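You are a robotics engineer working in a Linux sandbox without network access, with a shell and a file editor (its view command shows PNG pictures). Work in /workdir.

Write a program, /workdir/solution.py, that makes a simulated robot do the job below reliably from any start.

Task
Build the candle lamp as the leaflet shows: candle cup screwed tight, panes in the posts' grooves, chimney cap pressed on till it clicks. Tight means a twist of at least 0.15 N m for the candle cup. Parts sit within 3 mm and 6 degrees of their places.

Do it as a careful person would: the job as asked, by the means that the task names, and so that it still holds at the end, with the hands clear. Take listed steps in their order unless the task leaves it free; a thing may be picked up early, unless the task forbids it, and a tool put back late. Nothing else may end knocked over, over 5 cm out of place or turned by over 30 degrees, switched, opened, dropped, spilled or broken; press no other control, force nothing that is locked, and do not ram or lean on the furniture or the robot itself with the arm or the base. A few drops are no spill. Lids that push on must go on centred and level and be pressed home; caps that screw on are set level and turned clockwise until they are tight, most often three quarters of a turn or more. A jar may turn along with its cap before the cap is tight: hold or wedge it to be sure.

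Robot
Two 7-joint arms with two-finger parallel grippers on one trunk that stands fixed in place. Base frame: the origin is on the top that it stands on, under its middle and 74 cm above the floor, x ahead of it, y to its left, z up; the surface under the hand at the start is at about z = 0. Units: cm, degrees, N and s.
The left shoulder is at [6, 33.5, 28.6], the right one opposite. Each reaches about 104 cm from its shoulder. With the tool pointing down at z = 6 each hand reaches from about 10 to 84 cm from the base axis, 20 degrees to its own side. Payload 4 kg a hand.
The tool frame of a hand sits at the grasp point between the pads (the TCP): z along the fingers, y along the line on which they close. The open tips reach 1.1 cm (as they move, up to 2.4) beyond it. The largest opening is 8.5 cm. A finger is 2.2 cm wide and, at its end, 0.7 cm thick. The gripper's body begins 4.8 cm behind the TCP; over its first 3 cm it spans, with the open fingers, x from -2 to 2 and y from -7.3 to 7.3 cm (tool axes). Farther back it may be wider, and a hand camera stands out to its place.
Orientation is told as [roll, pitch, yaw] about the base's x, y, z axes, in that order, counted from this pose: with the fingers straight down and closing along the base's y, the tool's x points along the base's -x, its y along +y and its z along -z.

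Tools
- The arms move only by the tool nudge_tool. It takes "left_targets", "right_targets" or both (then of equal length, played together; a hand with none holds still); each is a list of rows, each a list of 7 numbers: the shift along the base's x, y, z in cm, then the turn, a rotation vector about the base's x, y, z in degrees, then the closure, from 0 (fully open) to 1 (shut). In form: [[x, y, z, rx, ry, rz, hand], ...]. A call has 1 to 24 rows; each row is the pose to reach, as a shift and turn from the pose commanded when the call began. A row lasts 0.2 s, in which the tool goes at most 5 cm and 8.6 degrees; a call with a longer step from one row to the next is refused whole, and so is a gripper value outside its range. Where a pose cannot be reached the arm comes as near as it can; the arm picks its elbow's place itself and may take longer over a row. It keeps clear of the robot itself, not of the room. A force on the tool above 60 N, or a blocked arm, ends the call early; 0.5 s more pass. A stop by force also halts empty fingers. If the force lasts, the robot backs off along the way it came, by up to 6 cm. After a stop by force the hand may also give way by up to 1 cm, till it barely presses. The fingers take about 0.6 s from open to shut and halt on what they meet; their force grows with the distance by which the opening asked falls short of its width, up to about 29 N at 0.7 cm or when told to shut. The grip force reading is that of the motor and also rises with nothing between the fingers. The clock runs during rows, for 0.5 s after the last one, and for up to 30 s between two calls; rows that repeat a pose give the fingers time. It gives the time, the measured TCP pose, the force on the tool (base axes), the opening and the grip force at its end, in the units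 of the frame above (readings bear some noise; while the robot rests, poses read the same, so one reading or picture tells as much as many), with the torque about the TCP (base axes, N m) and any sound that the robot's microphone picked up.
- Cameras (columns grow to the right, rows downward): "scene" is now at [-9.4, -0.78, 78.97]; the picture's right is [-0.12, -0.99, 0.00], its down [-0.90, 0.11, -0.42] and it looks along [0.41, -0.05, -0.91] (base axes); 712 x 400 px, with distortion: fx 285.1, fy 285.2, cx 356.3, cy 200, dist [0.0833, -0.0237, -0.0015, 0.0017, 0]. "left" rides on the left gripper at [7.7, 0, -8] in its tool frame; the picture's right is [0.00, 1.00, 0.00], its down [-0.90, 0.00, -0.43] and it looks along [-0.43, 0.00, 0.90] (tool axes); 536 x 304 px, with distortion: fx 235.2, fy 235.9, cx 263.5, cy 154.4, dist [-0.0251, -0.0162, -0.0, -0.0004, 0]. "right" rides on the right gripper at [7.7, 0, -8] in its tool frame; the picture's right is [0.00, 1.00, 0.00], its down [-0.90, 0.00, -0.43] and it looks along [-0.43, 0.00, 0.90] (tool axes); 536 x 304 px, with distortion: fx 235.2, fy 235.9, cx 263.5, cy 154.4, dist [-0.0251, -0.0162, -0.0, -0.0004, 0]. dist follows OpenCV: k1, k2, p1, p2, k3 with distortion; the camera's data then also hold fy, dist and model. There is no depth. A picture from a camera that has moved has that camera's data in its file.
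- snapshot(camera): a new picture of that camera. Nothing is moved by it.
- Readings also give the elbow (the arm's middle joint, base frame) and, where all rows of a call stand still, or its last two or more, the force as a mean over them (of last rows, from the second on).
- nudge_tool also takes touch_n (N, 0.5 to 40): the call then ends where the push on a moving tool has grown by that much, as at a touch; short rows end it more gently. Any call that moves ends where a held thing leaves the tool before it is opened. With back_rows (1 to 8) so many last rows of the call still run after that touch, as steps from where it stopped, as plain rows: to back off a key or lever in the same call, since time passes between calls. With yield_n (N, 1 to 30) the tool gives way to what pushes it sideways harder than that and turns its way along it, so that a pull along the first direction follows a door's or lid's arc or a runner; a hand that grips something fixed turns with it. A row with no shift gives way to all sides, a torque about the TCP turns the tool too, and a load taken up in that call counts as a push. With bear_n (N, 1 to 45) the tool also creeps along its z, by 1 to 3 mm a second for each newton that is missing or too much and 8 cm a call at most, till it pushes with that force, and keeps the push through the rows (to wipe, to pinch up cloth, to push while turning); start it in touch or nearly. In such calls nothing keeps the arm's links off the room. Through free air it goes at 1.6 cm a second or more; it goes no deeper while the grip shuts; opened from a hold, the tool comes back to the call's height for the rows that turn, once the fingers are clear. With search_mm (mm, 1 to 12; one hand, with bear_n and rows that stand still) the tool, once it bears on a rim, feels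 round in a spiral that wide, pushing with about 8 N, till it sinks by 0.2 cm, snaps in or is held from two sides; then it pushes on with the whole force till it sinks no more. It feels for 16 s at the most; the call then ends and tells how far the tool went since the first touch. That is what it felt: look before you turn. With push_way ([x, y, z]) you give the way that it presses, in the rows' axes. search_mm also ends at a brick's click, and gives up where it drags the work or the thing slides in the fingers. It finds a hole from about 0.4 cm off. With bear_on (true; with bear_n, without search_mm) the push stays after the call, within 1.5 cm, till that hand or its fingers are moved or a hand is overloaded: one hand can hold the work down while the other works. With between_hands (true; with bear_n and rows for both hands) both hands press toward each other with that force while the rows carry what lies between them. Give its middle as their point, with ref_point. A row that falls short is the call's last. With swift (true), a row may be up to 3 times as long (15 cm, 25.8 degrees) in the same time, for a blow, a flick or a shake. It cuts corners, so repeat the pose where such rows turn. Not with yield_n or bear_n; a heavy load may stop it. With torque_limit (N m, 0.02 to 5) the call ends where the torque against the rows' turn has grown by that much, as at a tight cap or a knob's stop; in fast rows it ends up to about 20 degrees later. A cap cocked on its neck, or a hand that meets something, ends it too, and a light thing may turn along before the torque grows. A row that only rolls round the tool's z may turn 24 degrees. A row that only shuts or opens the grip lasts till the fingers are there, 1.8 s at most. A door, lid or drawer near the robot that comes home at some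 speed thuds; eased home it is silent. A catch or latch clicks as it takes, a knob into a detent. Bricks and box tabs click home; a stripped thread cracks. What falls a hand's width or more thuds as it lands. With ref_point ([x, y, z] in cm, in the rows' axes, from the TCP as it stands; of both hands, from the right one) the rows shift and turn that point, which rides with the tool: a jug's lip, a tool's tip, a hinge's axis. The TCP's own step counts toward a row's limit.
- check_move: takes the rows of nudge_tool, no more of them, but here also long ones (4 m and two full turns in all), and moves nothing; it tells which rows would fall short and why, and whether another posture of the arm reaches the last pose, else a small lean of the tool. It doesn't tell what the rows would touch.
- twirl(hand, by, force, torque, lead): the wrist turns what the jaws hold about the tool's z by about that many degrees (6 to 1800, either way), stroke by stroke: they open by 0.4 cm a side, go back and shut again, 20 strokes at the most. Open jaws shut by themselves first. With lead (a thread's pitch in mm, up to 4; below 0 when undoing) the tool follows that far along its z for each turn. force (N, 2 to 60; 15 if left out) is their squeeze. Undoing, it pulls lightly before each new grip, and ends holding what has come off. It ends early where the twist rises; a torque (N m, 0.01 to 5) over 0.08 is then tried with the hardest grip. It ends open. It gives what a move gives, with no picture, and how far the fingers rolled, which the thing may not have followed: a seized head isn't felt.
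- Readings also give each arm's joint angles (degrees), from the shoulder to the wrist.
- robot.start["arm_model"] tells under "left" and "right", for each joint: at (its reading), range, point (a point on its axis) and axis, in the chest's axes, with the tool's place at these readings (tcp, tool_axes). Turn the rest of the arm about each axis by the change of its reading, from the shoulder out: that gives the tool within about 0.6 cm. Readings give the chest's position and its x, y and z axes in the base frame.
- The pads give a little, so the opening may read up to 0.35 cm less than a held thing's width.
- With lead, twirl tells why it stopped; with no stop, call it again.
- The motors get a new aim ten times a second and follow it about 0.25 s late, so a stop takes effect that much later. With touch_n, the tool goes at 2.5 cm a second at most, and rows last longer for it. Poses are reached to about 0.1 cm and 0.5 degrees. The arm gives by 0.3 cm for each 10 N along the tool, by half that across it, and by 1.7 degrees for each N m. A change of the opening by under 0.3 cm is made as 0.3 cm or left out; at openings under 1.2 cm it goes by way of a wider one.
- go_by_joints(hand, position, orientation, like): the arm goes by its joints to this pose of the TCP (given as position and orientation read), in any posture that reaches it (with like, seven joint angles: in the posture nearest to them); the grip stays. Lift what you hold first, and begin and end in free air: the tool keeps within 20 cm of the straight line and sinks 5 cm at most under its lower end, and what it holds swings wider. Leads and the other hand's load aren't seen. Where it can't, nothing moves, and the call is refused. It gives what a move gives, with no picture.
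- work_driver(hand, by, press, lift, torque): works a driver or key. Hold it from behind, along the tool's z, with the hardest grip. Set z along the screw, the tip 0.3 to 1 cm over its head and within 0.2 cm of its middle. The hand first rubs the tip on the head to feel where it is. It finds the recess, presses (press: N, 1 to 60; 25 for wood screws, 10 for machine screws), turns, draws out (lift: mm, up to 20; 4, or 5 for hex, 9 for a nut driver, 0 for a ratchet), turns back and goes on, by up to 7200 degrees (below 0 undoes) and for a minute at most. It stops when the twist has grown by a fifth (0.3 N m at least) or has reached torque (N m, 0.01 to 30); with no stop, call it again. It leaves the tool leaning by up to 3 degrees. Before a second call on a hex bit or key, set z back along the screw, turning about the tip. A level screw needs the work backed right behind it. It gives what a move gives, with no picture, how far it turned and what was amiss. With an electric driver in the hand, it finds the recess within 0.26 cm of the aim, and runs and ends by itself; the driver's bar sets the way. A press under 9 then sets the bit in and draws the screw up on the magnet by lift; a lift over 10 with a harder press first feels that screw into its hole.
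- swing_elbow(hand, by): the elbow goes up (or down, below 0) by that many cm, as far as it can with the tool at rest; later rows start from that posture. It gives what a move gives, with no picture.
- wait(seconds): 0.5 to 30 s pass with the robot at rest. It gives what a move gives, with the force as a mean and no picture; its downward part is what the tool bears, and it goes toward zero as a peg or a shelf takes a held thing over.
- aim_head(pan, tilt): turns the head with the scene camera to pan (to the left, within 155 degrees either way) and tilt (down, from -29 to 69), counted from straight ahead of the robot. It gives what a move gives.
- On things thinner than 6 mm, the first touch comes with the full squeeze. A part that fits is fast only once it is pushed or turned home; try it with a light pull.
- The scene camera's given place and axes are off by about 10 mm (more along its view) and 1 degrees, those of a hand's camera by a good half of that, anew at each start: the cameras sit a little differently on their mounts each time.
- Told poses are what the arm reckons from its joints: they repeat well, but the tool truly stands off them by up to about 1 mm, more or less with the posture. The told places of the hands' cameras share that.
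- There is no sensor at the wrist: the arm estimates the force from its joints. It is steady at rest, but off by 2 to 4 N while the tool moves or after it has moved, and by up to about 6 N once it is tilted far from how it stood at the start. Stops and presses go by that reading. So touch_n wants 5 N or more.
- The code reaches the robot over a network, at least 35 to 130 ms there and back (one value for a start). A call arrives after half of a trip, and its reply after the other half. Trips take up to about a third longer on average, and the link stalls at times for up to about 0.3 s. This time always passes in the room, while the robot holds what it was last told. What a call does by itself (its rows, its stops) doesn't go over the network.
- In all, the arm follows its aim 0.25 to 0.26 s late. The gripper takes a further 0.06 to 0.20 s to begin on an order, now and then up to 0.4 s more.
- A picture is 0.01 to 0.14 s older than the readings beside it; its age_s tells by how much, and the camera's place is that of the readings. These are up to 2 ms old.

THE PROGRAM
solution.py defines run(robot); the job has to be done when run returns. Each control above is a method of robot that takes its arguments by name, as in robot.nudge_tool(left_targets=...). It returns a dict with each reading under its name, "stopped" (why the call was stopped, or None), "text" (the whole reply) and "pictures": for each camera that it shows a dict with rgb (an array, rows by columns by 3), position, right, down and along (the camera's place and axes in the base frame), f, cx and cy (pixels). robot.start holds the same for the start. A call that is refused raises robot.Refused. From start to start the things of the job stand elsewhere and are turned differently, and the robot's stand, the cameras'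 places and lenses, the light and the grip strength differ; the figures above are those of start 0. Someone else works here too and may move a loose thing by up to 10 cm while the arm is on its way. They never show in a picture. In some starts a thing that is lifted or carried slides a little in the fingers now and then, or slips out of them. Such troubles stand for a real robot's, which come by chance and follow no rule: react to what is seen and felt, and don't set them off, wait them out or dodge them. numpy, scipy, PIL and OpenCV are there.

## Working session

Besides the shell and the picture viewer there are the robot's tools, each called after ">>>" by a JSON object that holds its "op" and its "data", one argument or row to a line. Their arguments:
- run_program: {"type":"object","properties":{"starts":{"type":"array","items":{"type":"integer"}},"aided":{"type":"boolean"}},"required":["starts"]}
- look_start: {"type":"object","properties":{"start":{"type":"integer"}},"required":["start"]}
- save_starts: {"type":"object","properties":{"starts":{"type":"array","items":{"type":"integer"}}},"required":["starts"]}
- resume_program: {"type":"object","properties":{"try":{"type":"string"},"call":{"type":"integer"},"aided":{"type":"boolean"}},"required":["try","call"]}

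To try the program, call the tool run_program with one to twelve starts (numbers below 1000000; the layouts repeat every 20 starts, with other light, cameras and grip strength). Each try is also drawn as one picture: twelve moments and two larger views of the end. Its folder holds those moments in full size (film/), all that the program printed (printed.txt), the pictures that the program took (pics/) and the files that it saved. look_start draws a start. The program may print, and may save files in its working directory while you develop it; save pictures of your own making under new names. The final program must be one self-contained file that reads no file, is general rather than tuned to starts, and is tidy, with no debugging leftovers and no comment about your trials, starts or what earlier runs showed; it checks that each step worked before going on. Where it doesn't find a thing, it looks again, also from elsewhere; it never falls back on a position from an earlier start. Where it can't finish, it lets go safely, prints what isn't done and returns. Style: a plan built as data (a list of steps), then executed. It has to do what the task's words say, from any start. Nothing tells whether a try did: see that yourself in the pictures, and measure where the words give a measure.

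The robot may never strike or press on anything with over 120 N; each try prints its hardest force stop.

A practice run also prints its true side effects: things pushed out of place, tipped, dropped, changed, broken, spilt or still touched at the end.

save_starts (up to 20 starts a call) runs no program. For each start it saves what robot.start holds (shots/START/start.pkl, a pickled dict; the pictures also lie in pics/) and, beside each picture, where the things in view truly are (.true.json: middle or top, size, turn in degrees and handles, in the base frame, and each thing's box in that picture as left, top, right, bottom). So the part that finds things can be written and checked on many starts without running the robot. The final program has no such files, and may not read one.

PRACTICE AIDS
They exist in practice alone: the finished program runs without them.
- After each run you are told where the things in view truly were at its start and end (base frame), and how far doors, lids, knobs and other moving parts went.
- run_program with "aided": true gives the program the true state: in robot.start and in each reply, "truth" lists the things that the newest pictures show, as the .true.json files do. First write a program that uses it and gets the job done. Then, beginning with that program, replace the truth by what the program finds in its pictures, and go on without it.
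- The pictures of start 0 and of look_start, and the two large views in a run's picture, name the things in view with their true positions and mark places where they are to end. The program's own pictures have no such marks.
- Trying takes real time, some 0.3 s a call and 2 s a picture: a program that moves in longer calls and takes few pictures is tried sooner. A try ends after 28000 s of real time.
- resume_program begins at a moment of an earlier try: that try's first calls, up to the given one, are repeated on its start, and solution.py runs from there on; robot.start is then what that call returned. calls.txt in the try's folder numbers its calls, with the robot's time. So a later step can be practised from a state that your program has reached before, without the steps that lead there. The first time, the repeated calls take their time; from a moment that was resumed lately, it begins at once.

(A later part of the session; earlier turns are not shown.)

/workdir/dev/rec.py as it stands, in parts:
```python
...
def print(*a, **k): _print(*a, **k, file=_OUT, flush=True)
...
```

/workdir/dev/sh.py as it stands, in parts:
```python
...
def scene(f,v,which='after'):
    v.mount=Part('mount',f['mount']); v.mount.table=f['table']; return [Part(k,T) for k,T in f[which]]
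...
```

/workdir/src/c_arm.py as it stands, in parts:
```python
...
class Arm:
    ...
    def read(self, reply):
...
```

View /tmp/check037_a.png

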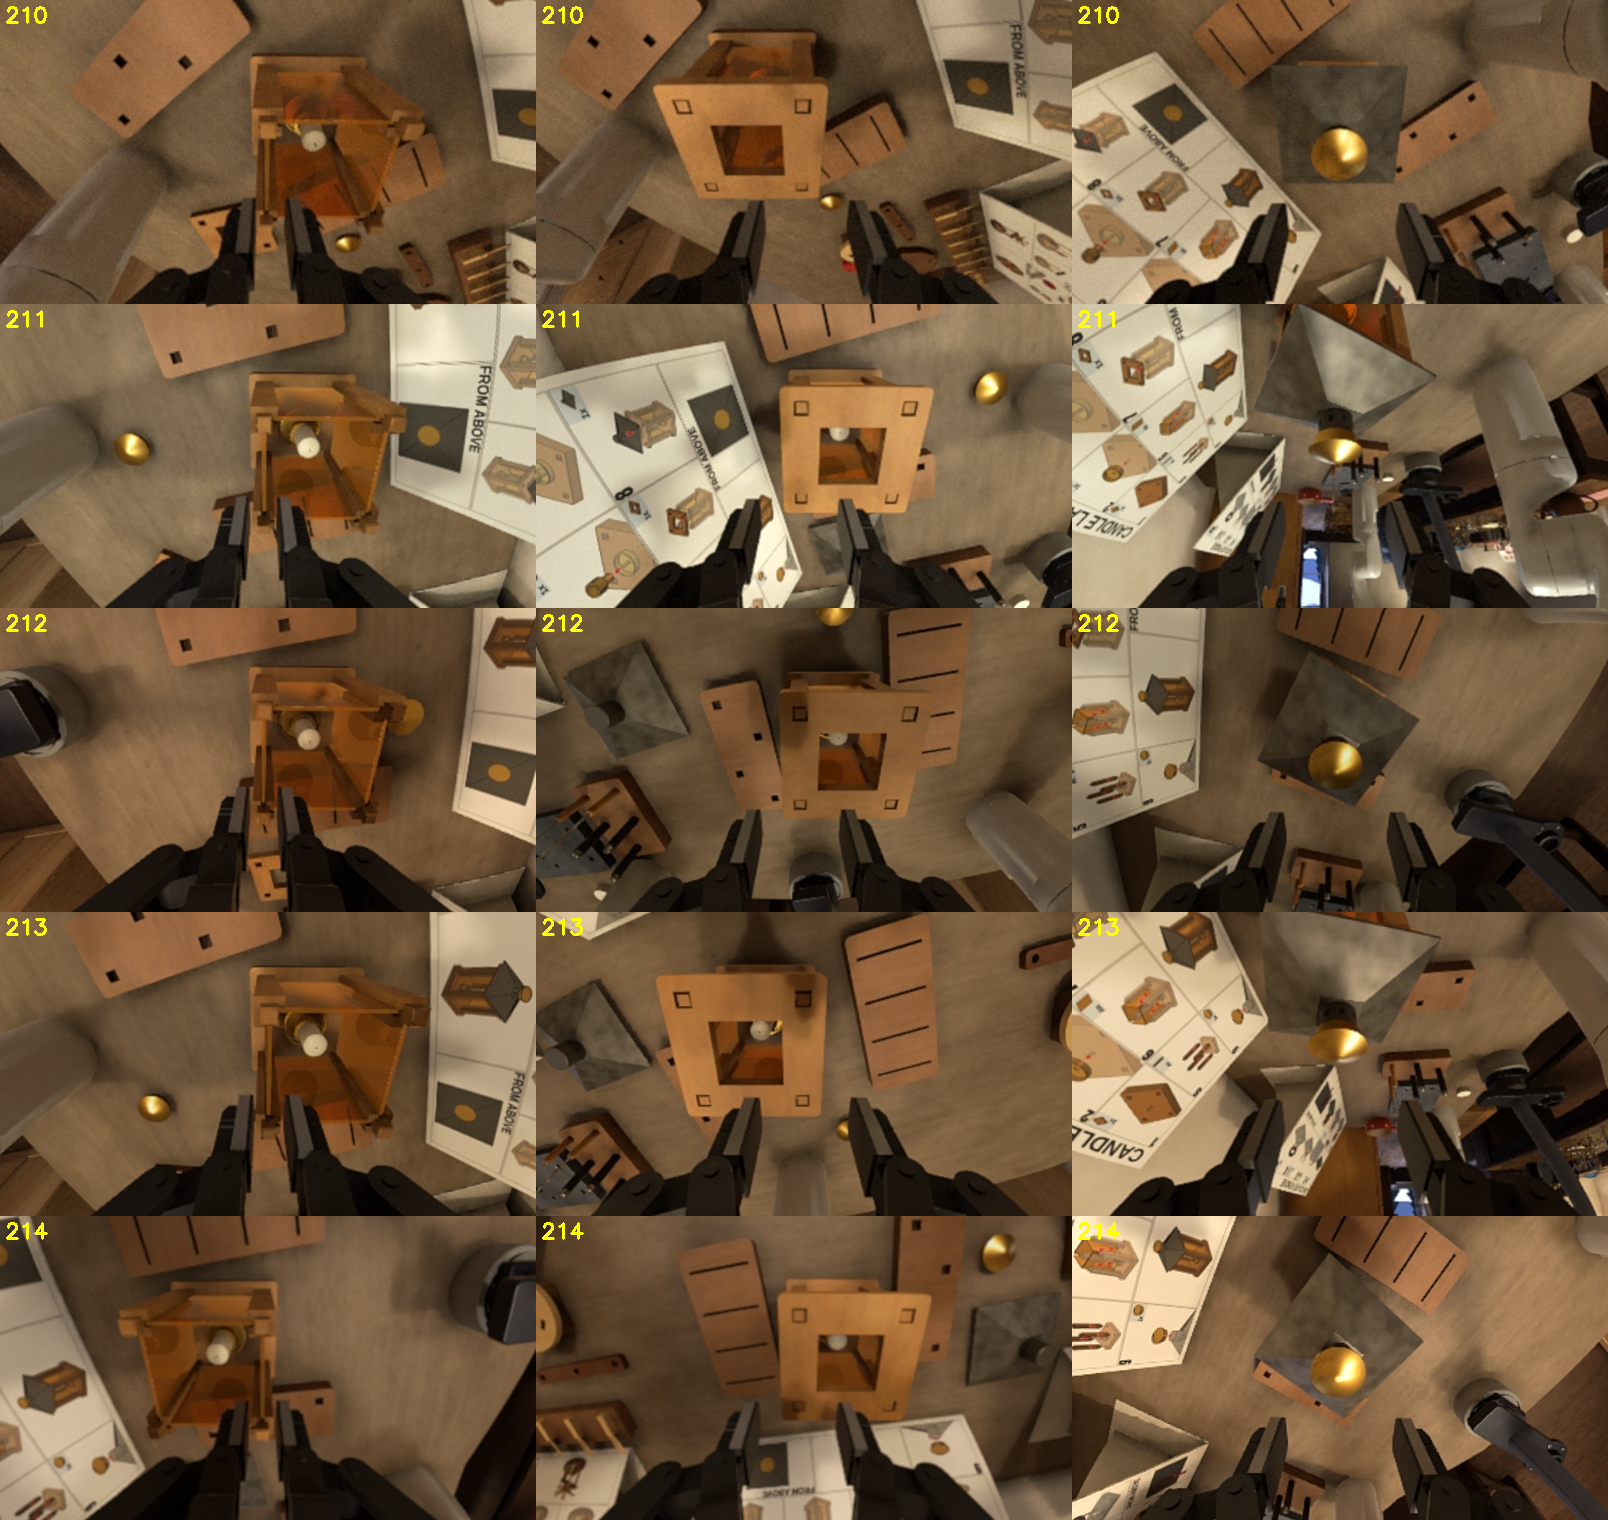

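View /tmp/check037_b.png

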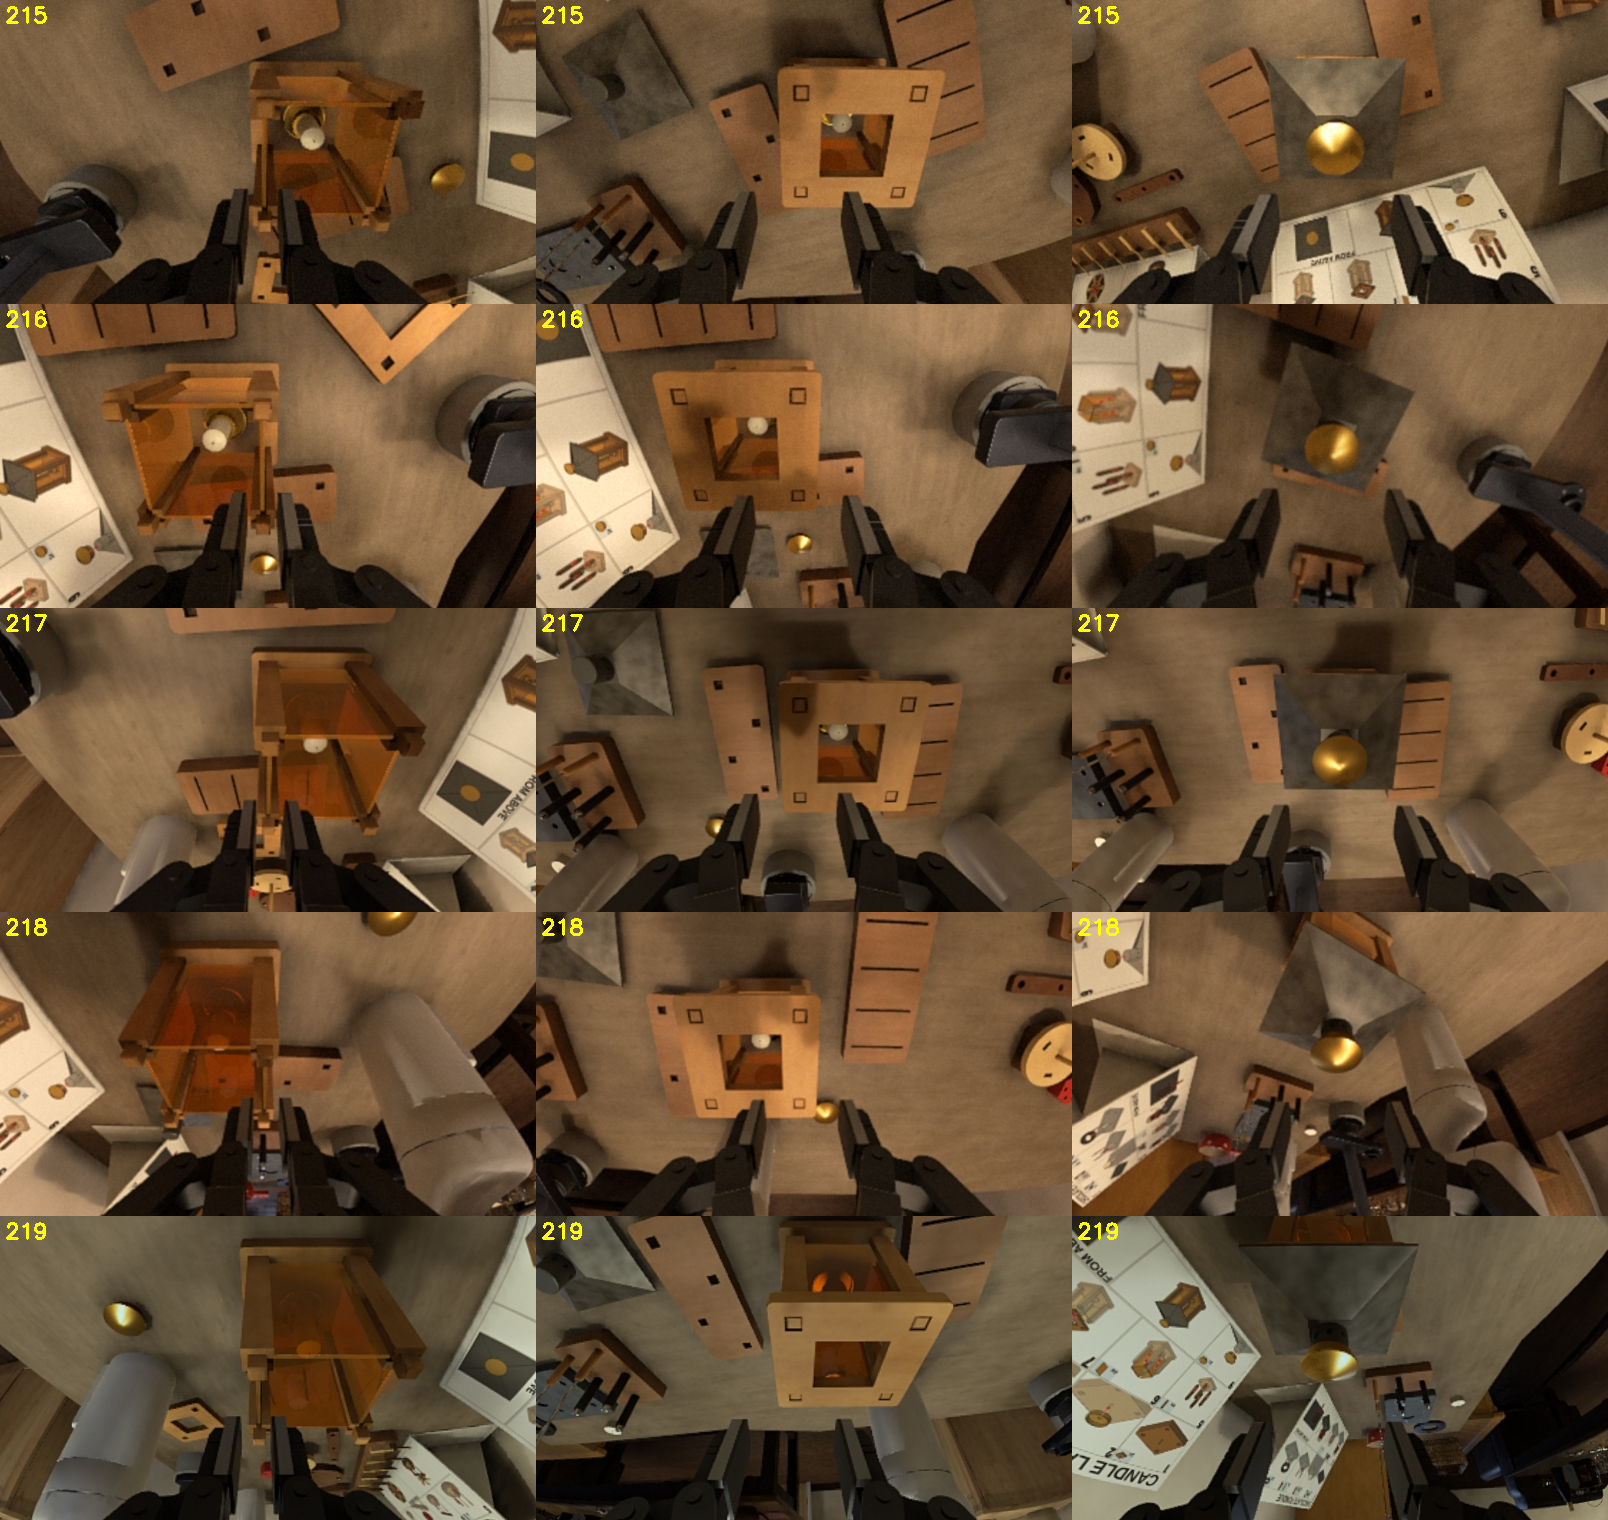

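```bash
cd /workdir && python3 - <<'E'
for s in range(210,220):
    L=[l.split() for l in open(f'runs/037_start{s}/calls.txt')]
    snaps=[int(l[0]) for l in L if l[3]=='snapshot']
    a,b=max(zip(snaps,snaps[1:]),key=lambda p:p[1]-p[0])
    print(s,'strokes between',a,b,'last tightening row',b-3,[round(float(L[i][1])-float(L[i-1][1]),1) for i in range(b-8,b)])
E
cat > solution.py <<'E'
def run(robot):
    s = robot.start
    side = min(('left', 'right'), key=lambda h: s[h + '_position'][2])
    held = robot.wait(seconds=0.5)
    free = robot.nudge_tool(**{side + '_targets': [[0, 0, 0, 0, 0, 0, 0.55]] * 4})
    print(side, 'width', s[side + '_grip_width'], 'twist at end of stroke', s[side + '_wrist_torque'][2],
          'at rest', held[side + '_wrist_torque'][2], 'fingers open', free[side + '_wrist_torque'][2])
E
```

```text
210 strokes between 62 131 last tightening row 128 [0.8, 0.8, 0.8, 0.8, 0.8, 1.8, 1.4, 0.1]
211 strokes between 62 147 last tightening row 144 [1.4, 1.1, 1.2, 0.7, 0.8, 1.5, 1.4, 0.1]
212 strokes between 70 172 last tightening row 169 [1.5, 1.2, 1.2, 0.8, 0.9, 1.4, 1.4, 0.1]
213 strokes between 63 125 last tightening row 122 [1.5, 1.2, 1.1, 0.8, 0.7, 1.8, 1.4, 0.0]
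214 strokes between 76 136 last tightening row 133 [1.2, 0.7, 0.8, 0.7, 0.9, 1.5, 1.4, 0.0]
215 strokes between 70 133 last tightening row 130 [0.8, 0.8, 0.8, 0.8, 0.8, 1.4, 1.3, 0.1]
216 strokes between 68 133 last tightening row 130 [0.7, 1.6, 1.0, 1.0, 0.8, 1.6, 1.3, 0.1]
217 strokes between 68 120 last tightening row 117 [1.0, 1.2, 1.3, 0.8, 0.8, 1.1, 1.4, 0.1]
218 strokes between 62 197 last tightening row 194 [1.4, 1.1, 0.8, 0.8, 0.7, 1.4, 1.4, 0.1]
219 strokes between 65 156 last tightening row 153 [0.8, 0.8, 0.8, 0.8, 0.9, 1.4, 1.6, 0.1]
```

>>> {"op": "resume_program", "data": {
  "try": "037_start217",
  "call": 117
}}

```text
start 217: the program ran to its end; ended at 241 s after 2 calls; force stops 0; side effects: none; picture: runs/038_start217/film.png
truly, at the start (base frame, cm): lamp foot middle [29.5, -8.0, 1.7], turned -90.0 degrees; drip dish middle [42.8, -2.2, 0.5], turned 44.0 degrees; lamp candle middle [9.9, -0.2, 2.5], turned 26.0 degrees; grooved post middle [19.5, 1.8, 8.2], turned 89.0 degrees; grooved post middle [24.5, 5.7, 8.2], turned 179.0 degrees; grooved post middle [29.5, 1.6, 8.2], turned 89.0 degrees; grooved post middle [34.5, 5.6, 8.2], turned 89.0 degrees; amber pane middle [15.2, -20.5, 6.9], turned -89.0 degrees; amber pane middle [20.4, -20.4, 6.9], turned -89.0 degrees; amber pane middle [25.2, -20.3, 6.9], turned -89.0 degrees; amber pane middle [30.2, -20.2, 6.9], turned -89.0 degrees; lamp top frame middle [20.6, -36.1, 0.6], turned -3.0 degrees; lamp roof middle [37.7, 18.6, 3.3], turned -96.0 degrees; candle cup middle [40.7, -18.6, 1.5], turned 168.0 degrees; chimney cap middle [11.4, 11.0, 1.1], turned 129.0 degrees; lamp leaflet middle [59.4, -8.0, 13.3], turned -90.0 degrees
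truly, at the end (base frame, cm): lamp foot middle [29.5, -8.1, 1.7], turned -94.0 degrees; drip dish middle [29.5, -8.1, 2.4], turned 40.0 degrees; lamp candle middle [9.9, -0.2, 2.5], turned 26.0 degrees; grooved post middle [19.5, 1.8, 8.2], turned 89.0 degrees; grooved post middle [24.5, 5.7, 8.2], turned 179.0 degrees; grooved post middle [29.5, 1.6, 8.2], turned 89.0 degrees; grooved post middle [34.5, 5.6, 8.2], turned 89.0 degrees; amber pane middle [15.2, -20.5, 6.9], turned -89.0 degrees; amber pane middle [20.4, -20.4, 6.9], turned -89.0 degrees; amber pane middle [25.2, -20.3, 6.9], turned -89.0 degrees; amber pane middle [30.2, -20.2, 6.9], turned -89.0 degrees; lamp top frame middle [20.6, -36.1, 0.6], turned -3.0 degrees; lamp roof middle [37.7, 18.6, 3.3], turned -96.0 degrees; candle cup middle [29.5, -8.1, 3.7], turned 153.0 degrees; chimney cap middle [11.4, 11.0, 1.1], turned 129.0 degrees; post holder middle [27.0, 3.7, 1.2], turned -91.0 degrees
left width 2.69 twist at end of stroke 0.1 at rest 0.04 fingers open 0.06
```

```bash
cd /workdir && cat > solution.py <<'E'
def run(robot):
    s = robot.start
    side = min(('left', 'right'), key=lambda h: s[h + '_position'][2])
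    def go(dz, rz, hand, n=1):
        return robot.nudge_tool(**{side + '_targets': [[0, 0, dz, 0, 0, rz, hand]] * n})
    go(0, 0, 0.55, 3)
    robot.nudge_tool(**{side + '_targets': [[0, 0, 0.1, 0, 0, 8 * k, 0.55] for k in range(1, 5)]})
    r = go(0, 0, 1.0, 4)
    zero = r[side + '_wrist_torque'][2]
    print(side, 'zero', zero, 'width', r[side + '_grip_width'], 'grip', r[side + '_finger_force'])
    out = []
    for k in range(20):
        r = go(-0.03, -2, 1.0)
        out.append('%.2f/%.2f' % (r[side + '_wrist_torque'][2] - zero, r[side + '_grip_width']))
    print('twist/width per 2 degrees:', ' '.join(out))
    r = go(0, 0, 0.55, 3)
    print('open', r[side + '_wrist_torque'][2] - zero)
    robot.nudge_tool(**{side + '_targets': [[0, 0, 3 * k, 0, 0, 0, 0.55] for k in range(1, 4)]})
E
ls dev | grep -i "^x\|tw\|tight" | tr '\n' ' '
```

```text
tw.py xbias.py xfall.py 
```

>>> {"op": "resume_program", "data": {
  "try": "037_start217",
  "call": 117
}}

```text
start 217: the program ran to its end; ended at 262 s after 25 calls; force stops 0; side effects: none; picture: runs/039_start217/film.png
truly, at the start (base frame, cm): lamp foot middle [29.5, -8.0, 1.7], turned -90.0 degrees; drip dish middle [42.8, -2.2, 0.5], turned 44.0 degrees; lamp candle middle [9.9, -0.2, 2.5], turned 26.0 degrees; grooved post middle [19.5, 1.8, 8.2], turned 89.0 degrees; grooved post middle [24.5, 5.7, 8.2], turned 179.0 degrees; grooved post middle [29.5, 1.6, 8.2], turned 89.0 degrees; grooved post middle [34.5, 5.6, 8.2], turned 89.0 degrees; amber pane middle [15.2, -20.5, 6.9], turned -89.0 degrees; amber pane middle [20.4, -20.4, 6.9], turned -89.0 degrees; amber pane middle [25.2, -20.3, 6.9], turned -89.0 degrees; amber pane middle [30.2, -20.2, 6.9], turned -89.0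 degrees; lamp top frame middle [20.6, -36.1, 0.6], turned -3.0 degrees; lamp roof middle [37.7, 18.6, 3.3], turned -96.0 degrees; candle cup middle [40.7, -18.6, 1.5], turned 168.0 degrees; chimney cap middle [11.4, 11.0, 1.1], turned 129.0 degrees; lamp leaflet middle [59.4, -8.0, 13.3], turned -90.0 degrees
truly, at the end (base frame, cm): lamp foot middle [29.5, -8.1, 1.7], turned -101.0 degrees; drip dish middle [29.5, -8.1, 2.4], turned 33.0 degrees; lamp candle middle [9.9, -0.2, 2.5], turned 26.0 degrees; grooved post middle [19.5, 1.8, 8.2], turned 89.0 degrees; grooved post middle [24.5, 5.7, 8.2], turned 179.0 degrees; grooved post middle [29.5, 1.6, 8.2], turned 89.0 degrees; grooved post middle [34.5, 5.6, 8.2], turned 89.0 degrees; amber pane middle [15.2, -20.5, 6.9], turned -89.0 degrees; amber pane middle [20.4, -20.4, 6.9], turned -89.0 degrees; amber pane middle [25.2, -20.3, 6.9], turned -89.0 degrees; amber pane middle [30.2, -20.2, 6.9], turned -89.0 degrees; lamp top frame middle [20.6, -36.1, 0.6], turned -3.0 degrees; lamp roof middle [37.7, 18.6, 3.3], turned -96.0 degrees; candle cup middle [29.5, -8.1, 3.7], turned 144.0 degrees; chimney cap middle [11.4, 11.0, 1.1], turned 129.0 degrees; post holder middle [27.0, 3.7, 1.2], turned -91.0 degrees
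left zero -0.05 width 2.69 grip 20.8
twist/width per 2 degrees: 0.00/2.69 0.11/2.69 0.16/2.69 0.08/2.69 0.27/2.69 0.13/2.69 0.20/2.69 0.03/2.69 0.10/2.69 0.18/2.62 0.16/2.62 0.04/2.62 0.16/2.59 0.27/2.59 0.24/2.59 0.39/2.62 0.22/2.62 0.27/2.62 0.31/2.69 0.20/2.69
open 0.04
```

```bash
cd /workdir && awk '$1>=84 && $1<=120' runs/037_start217/calls.txt | awk '{printf "%s:%.1f%s ", $1, $2-p, ($4=="nudge_tool"?"":"("$4")"); p=$2}'; echo; head -30 dev/tw.py; python3 - <<'E'
import json,glob
f=sorted(glob.glob('/workdir/shots/*/pics/*scene.true.json'))[0]
print(open(f).read()[:700])
E
```

```text
84:181.7 85:5.0 86:1.2 87:4.9 88:1.4 89:5.1 90:1.2 91:4.8 92:1.5 93:5.0 94:1.2 95:1.3 96:1.4 97:1.4 98:1.3 99:0.8 100:0.8 101:0.9 102:0.8 103:0.8 104:0.8 105:0.9 106:0.8 107:0.8 108:1.7 109:2.6 110:1.2 111:0.9 112:0.8 113:1.0 114:1.2 115:1.3 116:0.8 117:0.8 118:1.1 119:1.4 120:0.1(snapshot) 
from lib import *
for d in sys.argv[1:]:
    L=pickle.load(open('/workdir/runs/'+d+'/log.pkl','rb')); print(d); last=None
    I=[i for i,e in enumerate(L) if e.get('tag','').startswith('candle cup screwed') and e['kind']=='nudge_tool']
    for i in I[-34:]:
        e=L[i]; k=e['args']; s='left' if 'left_targets' in k else 'right'; r=e['reply']; rows=np.array(k[s+'_targets'])
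        T={t['name']:t for t in r.get('truth') or []}
        print(i,len(rows),'turn %.0f grip %.1f'%(rows[-1,5],rows[-1,6]),'w',r[s+'_grip_width'],'ff',r[s+'_finger_force'],'Fz',r[s+'_contact_force'][2],'tw',r[s+'_wrist_torque'][2],'foot',T.get('lamp foot',{}).get('yaw'),'cup',T.get('candle cup',{}).get('yaw'),(r['stopped'] or '')[:40])
{"time_s": 0.0, "things": [{"name": "lamp foot", "centre": [32.1, -9.1, 1.7], "size": [11.4, 11.4, 3.3], "yaw": -107.0, "tilt": 0, "foot_top_z": [0.0, 3.3], "box": [344, 164, 387, 205]}, {"name": "drip dish", "centre": [44.7, 4.2, 0.5], "size": [4.5, 4.5, 0.9], "yaw": -7.0, "tilt": 0, "foot_top_z": [0.0, 0.9], "box": [313, 149, 327, 162]}, {"name": "lamp candle", "centre": [44.1, -5.3, 2.5], "size": [2.0, 2.0, 5.0], "yaw": -101.0, "tilt": 0, "foot_top_z": [0.0, 5.0], "box": [346, 144, 352, 157]}, {"name": "grooved post", "centre": [21.2, 1.9, 8.2], "size": [1.8, 1.8, 13.7], "yaw": 96.0, "tilt": 0, "foot_top_z": [1.3, 15.0], "box": [326, 200, 337, 224]}, {"name": "grooved post", "centre": [25
```

```bash
cd /workdir && cat > solution.py <<'E'
import numpy as np
def run(robot):
    s = robot.start
    side = min(('left', 'right'), key=lambda h: s[h + '_position'][2])
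    def go(dz, rz, hand, n=1):
        return robot.nudge_tool(**{side + '_targets': [[0, 0, dz, 0, 0, rz, hand]] * n})
    def twist(n=6):
        return np.mean([robot.wait(seconds=0.5)[side + '_wrist_torque'][2] for _ in range(n)])
    def angles():
        T = {t['name']: t['yaw'] for t in robot.snapshot(camera=side)['truth']}
        return T.get('candle cup', np.nan), T.get('lamp foot', np.nan)
    go(0, 0, 0.55, 3)
    robot.nudge_tool(**{side + '_targets': [[0, 0, 0.2, 0, 0, 8 * k, 0.55] for k in range(1, 19)]})
    zero = twist(10)
    go(0, 0, 1.0, 4)
    for k in range(44):
        r = go(-0.015, -3, 1.0)
        cup, foot = angles()
        print('%d rel %.0f foot %.0f twist %.2f width %.2f' % (k, (cup - foot) % 360, foot, twist() - zero, r[side + '_grip_width']))
    go(0, 0, 0.55, 3)
E
```

```text
(no output)
```

>>> {"op": "resume_program", "data": {
  "try": "037_start217",
  "call": 94,
  "aided": true
}}

```text
start 217: the program ran to its end; ended at 572 s after 366 calls; force stops 0; side effects: none; picture: runs/040_start217/film.png
truly, at the start (base frame, cm): lamp foot middle [29.5, -8.0, 1.7], turned -90.0 degrees; drip dish middle [42.8, -2.2, 0.5], turned 44.0 degrees; lamp candle middle [9.9, -0.2, 2.5], turned 26.0 degrees; grooved post middle [19.5, 1.8, 8.2], turned 89.0 degrees; grooved post middle [24.5, 5.7, 8.2], turned 179.0 degrees; grooved post middle [29.5, 1.6, 8.2], turned 89.0 degrees; grooved post middle [34.5, 5.6, 8.2], turned 89.0 degrees; amber pane middle [15.2, -20.5, 6.9], turned -89.0 degrees; amber pane middle [20.4, -20.4, 6.9], turned -89.0 degrees; amber pane middle [25.2, -20.3, 6.9], turned -89.0 degrees; amber pane middle [30.2, -20.2, 6.9], turned -89.0 degrees; lamp top frame middle [20.6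, -36.1, 0.6], turned -3.0 degrees; lamp roof middle [37.7, 18.6, 3.3], turned -96.0 degrees; candle cup middle [40.7, -18.6, 1.5], turned 168.0 degrees; chimney cap middle [11.4, 11.0, 1.1], turned 129.0 degrees; lamp leaflet middle [59.4, -8.0, 13.3], turned -90.0 degrees
truly, at the end (base frame, cm): lamp foot middle [29.4, -8.1, 1.7], turned -96.0 degrees; drip dish middle [29.4, -8.1, 2.4], turned 38.0 degrees; lamp candle middle [9.9, -0.2, 2.5], turned 26.0 degrees; grooved post middle [19.5, 1.8, 8.2], turned 89.0 degrees; grooved post middle [24.5, 5.7, 8.2], turned 179.0 degrees; grooved post middle [29.5, 1.6, 8.2], turned 89.0 degrees; grooved post middle [34.5, 5.6, 8.2], turned 89.0 degrees; amber pane middle [15.2, -20.5, 6.9], turned -89.0 degrees; amber pane middle [20.4, -20.4, 6.9], turned -89.0 degrees; amber pane middle [25.2, -20.3, 6.9], turned -89.0 degrees; amber pane middle [30.2, -20.2, 6.9], turned -89.0 degrees; lamp top frame middle [20.6, -36.1, 0.6], turned -3.0 degrees; lamp roof middle [37.7, 18.6, 3.3], turned -96.0 degrees; candle cup middle [29.4, -8.1, 3.7], turned 149.0 degrees; chimney cap middle [11.4, 11.0, 1.1], turned 129.0 degrees; post holder middle [27.0, 3.7, 1.2], turned -91.0 degrees
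0 rel 326 foot -90 twist -0.01 width 2.69
1 rel 323 foot -90 twist 0.03 width 2.69
2 rel 320 foot -90 twist -0.06 width 2.69
3 rel 317 foot -90 twist -0.13 width 2.69
4 rel 314 foot -90 twist -0.01 width 2.69
5 rel 311 foot -90 twist -0.10 width 2.69
6 rel 308 foot -90 twist 0.01 width 2.69
7 rel 305 foot -90 twist 0.06 width 2.69
8 rel 302 foot -90 twist -0.09 width 2.69
9 rel 299 foot -90 twist 0.05 width 2.69
10 rel 296 foot -90 twist -0.04 width 2.69
11 rel 293 foot -90 twist 0.08 width 2.69
12 rel 290 foot -90 twist -0.02 width 2.69
13 rel 287 foot -90 twist 0.01 width 2.69
14 rel 284 foot -90 twist 0.03 width 2.69
15 rel 281 foot -90 twist 0.01 width 2.69
16 rel 278 foot -90 twist -0.17 width 2.69
17 rel 275 foot -90 twist -0.04 width 2.69
18 rel 272 foot -90 twist -0.02 width 2.69
19 rel 269 foot -90 twist 0.03 width 2.69
20 rel 266 foot -90 twist -0.03 width 2.69
21 rel 264 foot -90 twist 0.00 width 2.69
22 rel 261 foot -90 twist -0.04 width 2.69
23 rel 261 foot -90 twist 0.16 width 2.69
24 rel 261 foot -90 twist 0.02 width 2.62
25 rel 260 foot -91 twist -0.01 width 2.62
26 rel 257 foot -91 twist -0.03 width 2.59
27 rel 256 foot -91 twist 0.07 width 2.59
28 rel 253 foot -91 twist -0.00 width 2.59
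29 rel 251 foot -91 twist 0.08 width 2.59
30 rel 249 foot -91 twist 0.00 width 2.62
31 rel 248 foot -92 twist 0.13 width 2.62
32 rel 247 foot -92 twist 0.04 width 2.62
33 rel 247 foot -92 twist 0.01 width 2.69
34 rel 247 foot -92 twist -0.06 width 2.69
35 rel 246 foot -92 twist -0.17 width 2.69
36 rel 246 foot -92 twist -0.02 width 2.69
37 rel 247 foot -93 twist 0.03 width 2.69
38 rel 247 foot -93 twist 0.00 width 2.69
39 rel 246 foot -93 twist 0.05 width 2.62
40 rel 246 foot -93 twist 0.01 width 2.62
41 rel 246 foot -93 twist 0.03 width 2.59
42 rel 246 foot -94 twist 0.11 width 2.59
43 rel 245 foot -96 twist -0.05 width 2.62
```

```bash
cd /workdir && cp solution.py /tmp/probe_curve.py && cp /tmp/final_037.py solution.py && ls runs | sed 's/_start.*//' | uniq -c | tr '\n' ' '; echo; ls runs/*/log.pkl | tr '\n' ' ' | cut -c1-2500; echo; cd dev && python3 tw.py 036_start44 036_start48 2>&1 | cut -c1-140
```

```text
      1 002       1 003       1 004       1 005       1 006       1 007       1 008       1 009       1 010       1 011       1 012       1 013       1 014       1 015       3 016      12 017       2 018       2 019       4 020       4 021       8 022       1 023      12 024       1 025       2 026       2 027       6 028       8 029      12 030      12 031       4 032       4 033       2 034      10 035       4 036      10 037       1 038       1 039       1 040 
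runs/016_start0/log.pkl runs/016_start10/log.pkl runs/016_start19/log.pkl runs/017_start0/log.pkl runs/017_start1/log.pkl runs/017_start10/log.pkl runs/017_start11/log.pkl runs/017_start13/log.pkl runs/017_start19/log.pkl runs/017_start2/log.pkl runs/017_start3/log.pkl runs/017_start4/log.pkl runs/017_start5/log.pkl runs/017_start6/log.pkl runs/017_start7/log.pkl runs/018_start1/log.pkl runs/018_start3/log.pkl runs/019_start1/log.pkl runs/019_start3/log.pkl runs/020_start1/log.pkl runs/020_start3/log.pkl runs/020_start5/log.pkl runs/020_start7/log.pkl runs/021_start1/log.pkl runs/021_start3/log.pkl runs/021_start5/log.pkl runs/021_start7/log.pkl runs/022_start0/log.pkl runs/022_start10/log.pkl runs/022_start13/log.pkl runs/022_start19/log.pkl runs/022_start2/log.pkl runs/022_start4/log.pkl runs/022_start6/log.pkl runs/022_start8/log.pkl runs/023_start2/log.pkl runs/024_start23/log.pkl runs/024_start27/log.pkl runs/024_start29/log.pkl runs/024_start30/log.pkl runs/024_start31/log.pkl runs/024_start32/log.pkl runs/024_start34/log.pkl runs/024_start35/log.pkl runs/024_start36/log.pkl runs/024_start37/log.pkl runs/024_start38/log.pkl runs/024_start39/log.pkl runs/025_start31/log.pkl runs/026_start29/log.pkl runs/026_start32/log.pkl runs/027_start29/log.pkl runs/027_start32/log.pkl runs/028_start23/log.pkl runs/028_start29/log.pkl runs/028_start31/log.pkl runs/028_start32/log.pkl runs/028_start38/log.pkl runs/028_start39/log.pkl runs/029_start23/log.pkl runs/029_start27/log.pkl runs/029_start29/log.pkl runs/029_start30/log.pkl runs/029_start31/log.pkl runs/029_start35/log.pkl runs/029_start38/log.pkl runs/029_start39/log.pkl runs/030_start29/log.pkl runs/030_start30/log.pkl runs/030_start38/log.pkl runs/030_start41/log.pkl runs/030_start42/log.pkl runs/030_start44/log.pkl runs/030_start45/log.pkl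 runs/030_start46/log.pkl runs/030_start48/log.pkl runs/030_start52/log.pkl runs/030_start53/log.pkl runs/030_start57/log.pkl runs/031_start60/log.pkl runs/031_start63/log.pkl runs/031_start67/log.pkl runs/031_start69/log.pkl runs/031_start70/log.pkl runs/031_start71/log.pkl runs/031_start74/log.pkl runs/031_start75/log.pkl runs/031_start76/log.pkl runs/031_start77/log.pkl runs/031_start78/log.pkl runs/031_start79/log.pkl runs/032_start42/log.pkl runs/032_start70/log.pkl runs/032_start71/log.pkl runs/032_start76/log.pkl runs/033_start47/log.pkl runs/033_start56/log.pkl runs/033_start70/log.pkl runs/033_start71/log.pkl runs/034_start47/log.pkl runs/034_start51/log.pkl ru

036_start44
185 1 turn 0 grip 1.0 w 2.65 ff 26.8 Fz 1.6 tw -0.03 foot -82.0 cup 72.0 
186 1 turn -8 grip 1.0 w 2.65 ff 26.3 Fz 8.7 tw 0.31 foot -82.0 cup 72.0 
187 1 turn -8 grip 1.0 w 2.67 ff 27.0 Fz 8.1 tw 0.2 foot -82.0 cup 72.0 
188 1 turn -8 grip 1.0 w 2.67 ff 26.4 Fz 7.7 tw 0.09 foot -82.0 cup 72.0 
189 1 turn -8 grip 1.0 w 2.65 ff 26.7 Fz 5.6 tw 0.07 foot -82.0 cup 72.0 
190 1 turn -8 grip 1.0 w 2.65 ff 26.6 Fz 7.2 tw 0.22 foot -82.0 cup 72.0 
191 1 turn -8 grip 1.0 w 2.65 ff 26.9 Fz 8.6 tw 0.29 foot -89.0 cup 65.0 
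192 1 turn -8 grip 1.0 w 2.67 ff 26.8 Fz 7.3 tw 0.23 foot -89.0 cup 64.0 
193 1 turn -8 grip 1.0 w 2.67 ff 26.6 Fz 6.9 tw 0.22 foot -89.0 cup 64.0 
194 1 turn -8 grip 1.0 w 2.6 ff 26.9 Fz 7.9 tw 0.12 foot -89.0 cup 64.0 
195 1 turn 0 grip 0.6 w 3.8 ff 0.0 Fz 1.5 tw -0.02 foot -89.0 cup 64.0 
196 10 turn 72 grip 0.6 w 3.8 ff 0.0 Fz 1.2 tw -0.09 foot -89.0 cup 64.0 
197 1 turn 0 grip 1.0 w 2.67 ff 27.1 Fz 1.0 tw -0.06 foot -89.0 cup 64.0 
198 1 turn -8 grip 1.0 w 2.65 ff 26.9 Fz 7.1 tw 0.0 foot -89.0 cup 64.0 
199 1 turn -8 grip 1.0 w 2.6 ff 27.0 Fz 8.3 tw 0.18 foot -90.0 cup 63.0 
200 1 turn -8 grip 1.0 w 2.65 ff 26.4 Fz 6.5 tw 0.34 foot -96.0 cup 57.0 
201 1 turn -8 grip 1.0 w 2.67 ff 26.8 Fz 5.6 tw 0.28 foot -96.0 cup 57.0 
202 1 turn 0 grip 0.6 w 3.8 ff 0.1 Fz -1.6 tw 0.12 foot -96.0 cup 57.0 
203 5 turn 32 grip 0.6 w 3.8 ff 0.1 Fz 0.5 tw 0.0 foot -95.0 cup 58.0 
204 1 turn 0 grip 1.0 w 2.67 ff 27.1 Fz 0.6 tw 0.01 foot -95.0 cup 58.0 
205 1 turn -8 grip 1.0 w 2.67 ff 27.0 Fz 6.1 tw 0.2 foot -97.0 cup 56.0 
206 1 turn -8 grip 1.0 w 2.67 ff 26.1 Fz 5.9 tw 0.08 foot -97.0 cup 56.0 
207 1 turn -8 grip 1.0 w 2.6 ff 27.0 Fz 7.1 tw 0.13 foot -97.0 cup 54.0 
208 1 turn -8 grip 1.0 w 2.65 ff 26.8 Fz 8.2 tw 0.28 foot -97.0 cup 48.0 
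209 1 turn -8 grip 1.0 w 2.65 ff 26.6 Fz 8.6 tw 0.33 foot -101.0 cup 41.0 
210 1 turn -8 grip 1.0 w 2.67 ff 27.0 Fz 8.9 tw 0.18 foot -101.0 cup 41.0 
211 1 turn 0 grip 0.6 w 3.75 ff 0.0 Fz 0.9 tw 0.0 foot -101.0 cup 41.0 
212 7 turn 48 grip 0.6 w 3.75 ff 0.1 Fz 0.4 tw -0.1 foot -101.0 cup 41.0 
213 1 turn 0 grip 1.0 w 2.67 ff 27.5 Fz 1.3 tw -0.12 foot -101.0 cup 41.0 
214 1 turn -8 grip 1.0 w 2.6 ff 26.5 Fz 7.0 tw 0.18 foot -101.0 cup 41.0 
215 1 turn -8 grip 1.0 w 2.65 ff 27.5 Fz 7.2 tw 0.21 foot -105.0 cup 36.0 
216 1 turn -8 grip 1.0 w 2.67 ff 26.8 Fz 8.1 tw 0.2 foot -105.0 cup 36.0 
217 1 turn 0 grip 0.6 w 3.8 ff 0.0 Fz 1.0 tw 0.0 foot -105.0 cup 36.0 
218 4 turn 0 grip 0.6 w 3.8 ff 0.0 Fz 0.8 tw -0.08 foot -105.0 cup 36.0 
036_start48
150 1 turn 0 grip 1.0 w 2.67 ff 20.6 Fz -0.2 tw 0.12 foot -95.0 cup -43.0 
151 3 turn -24 grip 1.0 w 2.67 ff 21.0 Fz 5.3 tw 0.1 foot -95.0 cup -66.0 
152 1 turn 0 grip 0.6 w 3.8 ff 0.0 Fz -1.0 tw 0.07 foot -95.0 cup -66.0 
153 4 turn 24 grip 0.6 w 3.8 ff 0.1 Fz -0.3 tw 0.01 foot -95.0 cup -66.0 
154 1 turn 0 grip 1.0 w 2.67 ff 20.8 Fz -0.1 tw 0.02 foot -95.0 cup -66.0 
155 1 turn -8 grip 1.0 w 2.67 ff 21.1 Fz 6.3 tw 0.08 foot -95.0 cup -74.0 
156 1 turn -8 grip 1.0 w 2.67 ff 21.1 Fz 7.6 tw 0.03 foot -95.0 cup -82.0 
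157 1 turn -8 grip 1.0 w 2.67 ff 21.1 Fz 8.0 tw 0.05 foot -95.0 cup -90.0 
158 1 turn -8 grip 1.0 w 2.64 ff 20.7 Fz 6.0 tw 0.03 foot -95.0 cup -93.0 
159 1 turn -8 grip 1.0 w 2.64 ff 20.9 Fz 8.4 tw 0.18 foot -95.0 cup -100.0 
160 1 turn -8 grip 1.0 w 2.61 ff 20.7 Fz 7.4 tw 0.23 foot -95.0 cup -105.0 
161 1 turn -8 grip 1.0 w 2.64 ff 20.7 Fz 7.8 tw 0.2 foot -95.0 cup -110.0 
162 1 turn -8 grip 1.0 w 2.67 ff 20.7 Fz 4.4 tw 0.23 foot -95.0 cup -110.0 
163 1 turn 0 grip 0.6 w 3.8 ff 0.1 Fz -0.8 tw 0.08 foot -95.0 cup -110.0 
164 9 turn 64 grip 0.6 w 3.8 ff 0.1 Fz -0.5 tw 0.02 foot -95.0 cup -110.0 
165 1 turn 0 grip 1.0 w 2.67 ff 21.1 Fz -0.4 tw 0.04 foot -95.0 cup -110.0 
166 1 turn -8 grip 1.0 w 2.67 ff 21.0 Fz 5.2 tw 0.1 foot -96.0 cup -111.0 
167 1 turn -8 grip 1.0 w 2.67 ff 20.4 Fz 3.1 tw 0.06 foot -96.0 cup -111.0 
168 1 turn -8 grip 1.0 w 2.61 ff 21.2 Fz 2.4 tw 0.08 foot -96.0 cup -111.0 
169 1 turn -8 grip 1.0 w 2.64 ff 20.5 Fz 3.5 tw 0.15 foot -98.0 cup -114.0 
170 1 turn -8 grip 1.0 w 2.67 ff 20.9 Fz 4.9 tw 0.2 foot -98.0 cup -114.0 
171 1 turn 0 grip 0.6 w 3.8 ff 0.0 Fz 0.4 tw 0.05 foot -98.0 cup -114.0 
172 6 turn 40 grip 0.6 w 3.8 ff 0.0 Fz -0.5 tw -0.02 foot -98.0 cup -114.0 
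173 1 turn 0 grip 1.0 w 2.64 ff 20.7 Fz -0.5 tw 0.04 foot -98.0 cup -114.0 
174 1 turn -8 grip 1.0 w 2.67 ff 20.5 Fz 2.1 tw 0.16 foot -100.0 cup -116.0 
175 1 turn -8 grip 1.0 w 2.67 ff 20.5 Fz 3.5 tw 0.23 foot -100.0 cup -116.0 
176 1 turn -8 grip 1.0 w 2.64 ff 20.5 Fz 3.5 tw 0.11 foot -100.0 cup -116.0 
177 1 turn -8 grip 1.0 w 2.64 ff 21.0 Fz 3.6 tw 0.36 foot -101.0 cup -117.0 
178 1 turn -8 grip 1.0 w 2.67 ff 21.2 Fz 3.3 tw 0.24 foot -102.0 cup -118.0 
179 1 turn -8 grip 1.0 w 2.67 ff 20.8 Fz 2.8 tw 0.22 foot -102.0 cup -119.0 
180 1 turn -8 grip 1.0 w 2.64 ff 20.4 Fz 2.9 tw 0.24 foot -102.0 cup -119.0 
181 1 turn -8 grip 1.0 w 2.64 ff 20.9 Fz 4.5 tw 0.45 foot -102.0 cup -119.0 
182 1 turn 0 grip 0.6 w 3.83 ff 0.1 Fz -0.1 tw 0.1 foot -102.0 cup -119.0 
183 4 turn 0 grip 0.6 w 3.83 ff 0.0 Fz -1.8 tw 0.07 foot -102.0 cup -119.0 
```

```bash
cd /workdir && ls *.md *.txt notes* 2>/dev/null; grep -l -i "twirl\|torque_limit" dev/*.py runs/*/solution.py 2>/dev/null | sed 's/_start.*//' | uniq | head -30; for d in runs/00*; do echo "$d $(grep -c -i 'twist\|torque\|tw ' $d/printed.txt)"; done | awk '$2>0'
```

```text
dev/t2.py
dev/u3.py
runs/008
runs/009
runs/018
runs/019
runs/020
runs/021
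runs/022
runs/023
runs/024
runs/025
runs/026
runs/027
runs/028
runs/029
runs/030
runs/031
runs/032
runs/033
runs/034
runs/035
runs/036
runs/037
runs/002_start6 4
runs/005_start1 25
runs/006_start1 2
runs/007_start3 3
runs/009_start3 6
```

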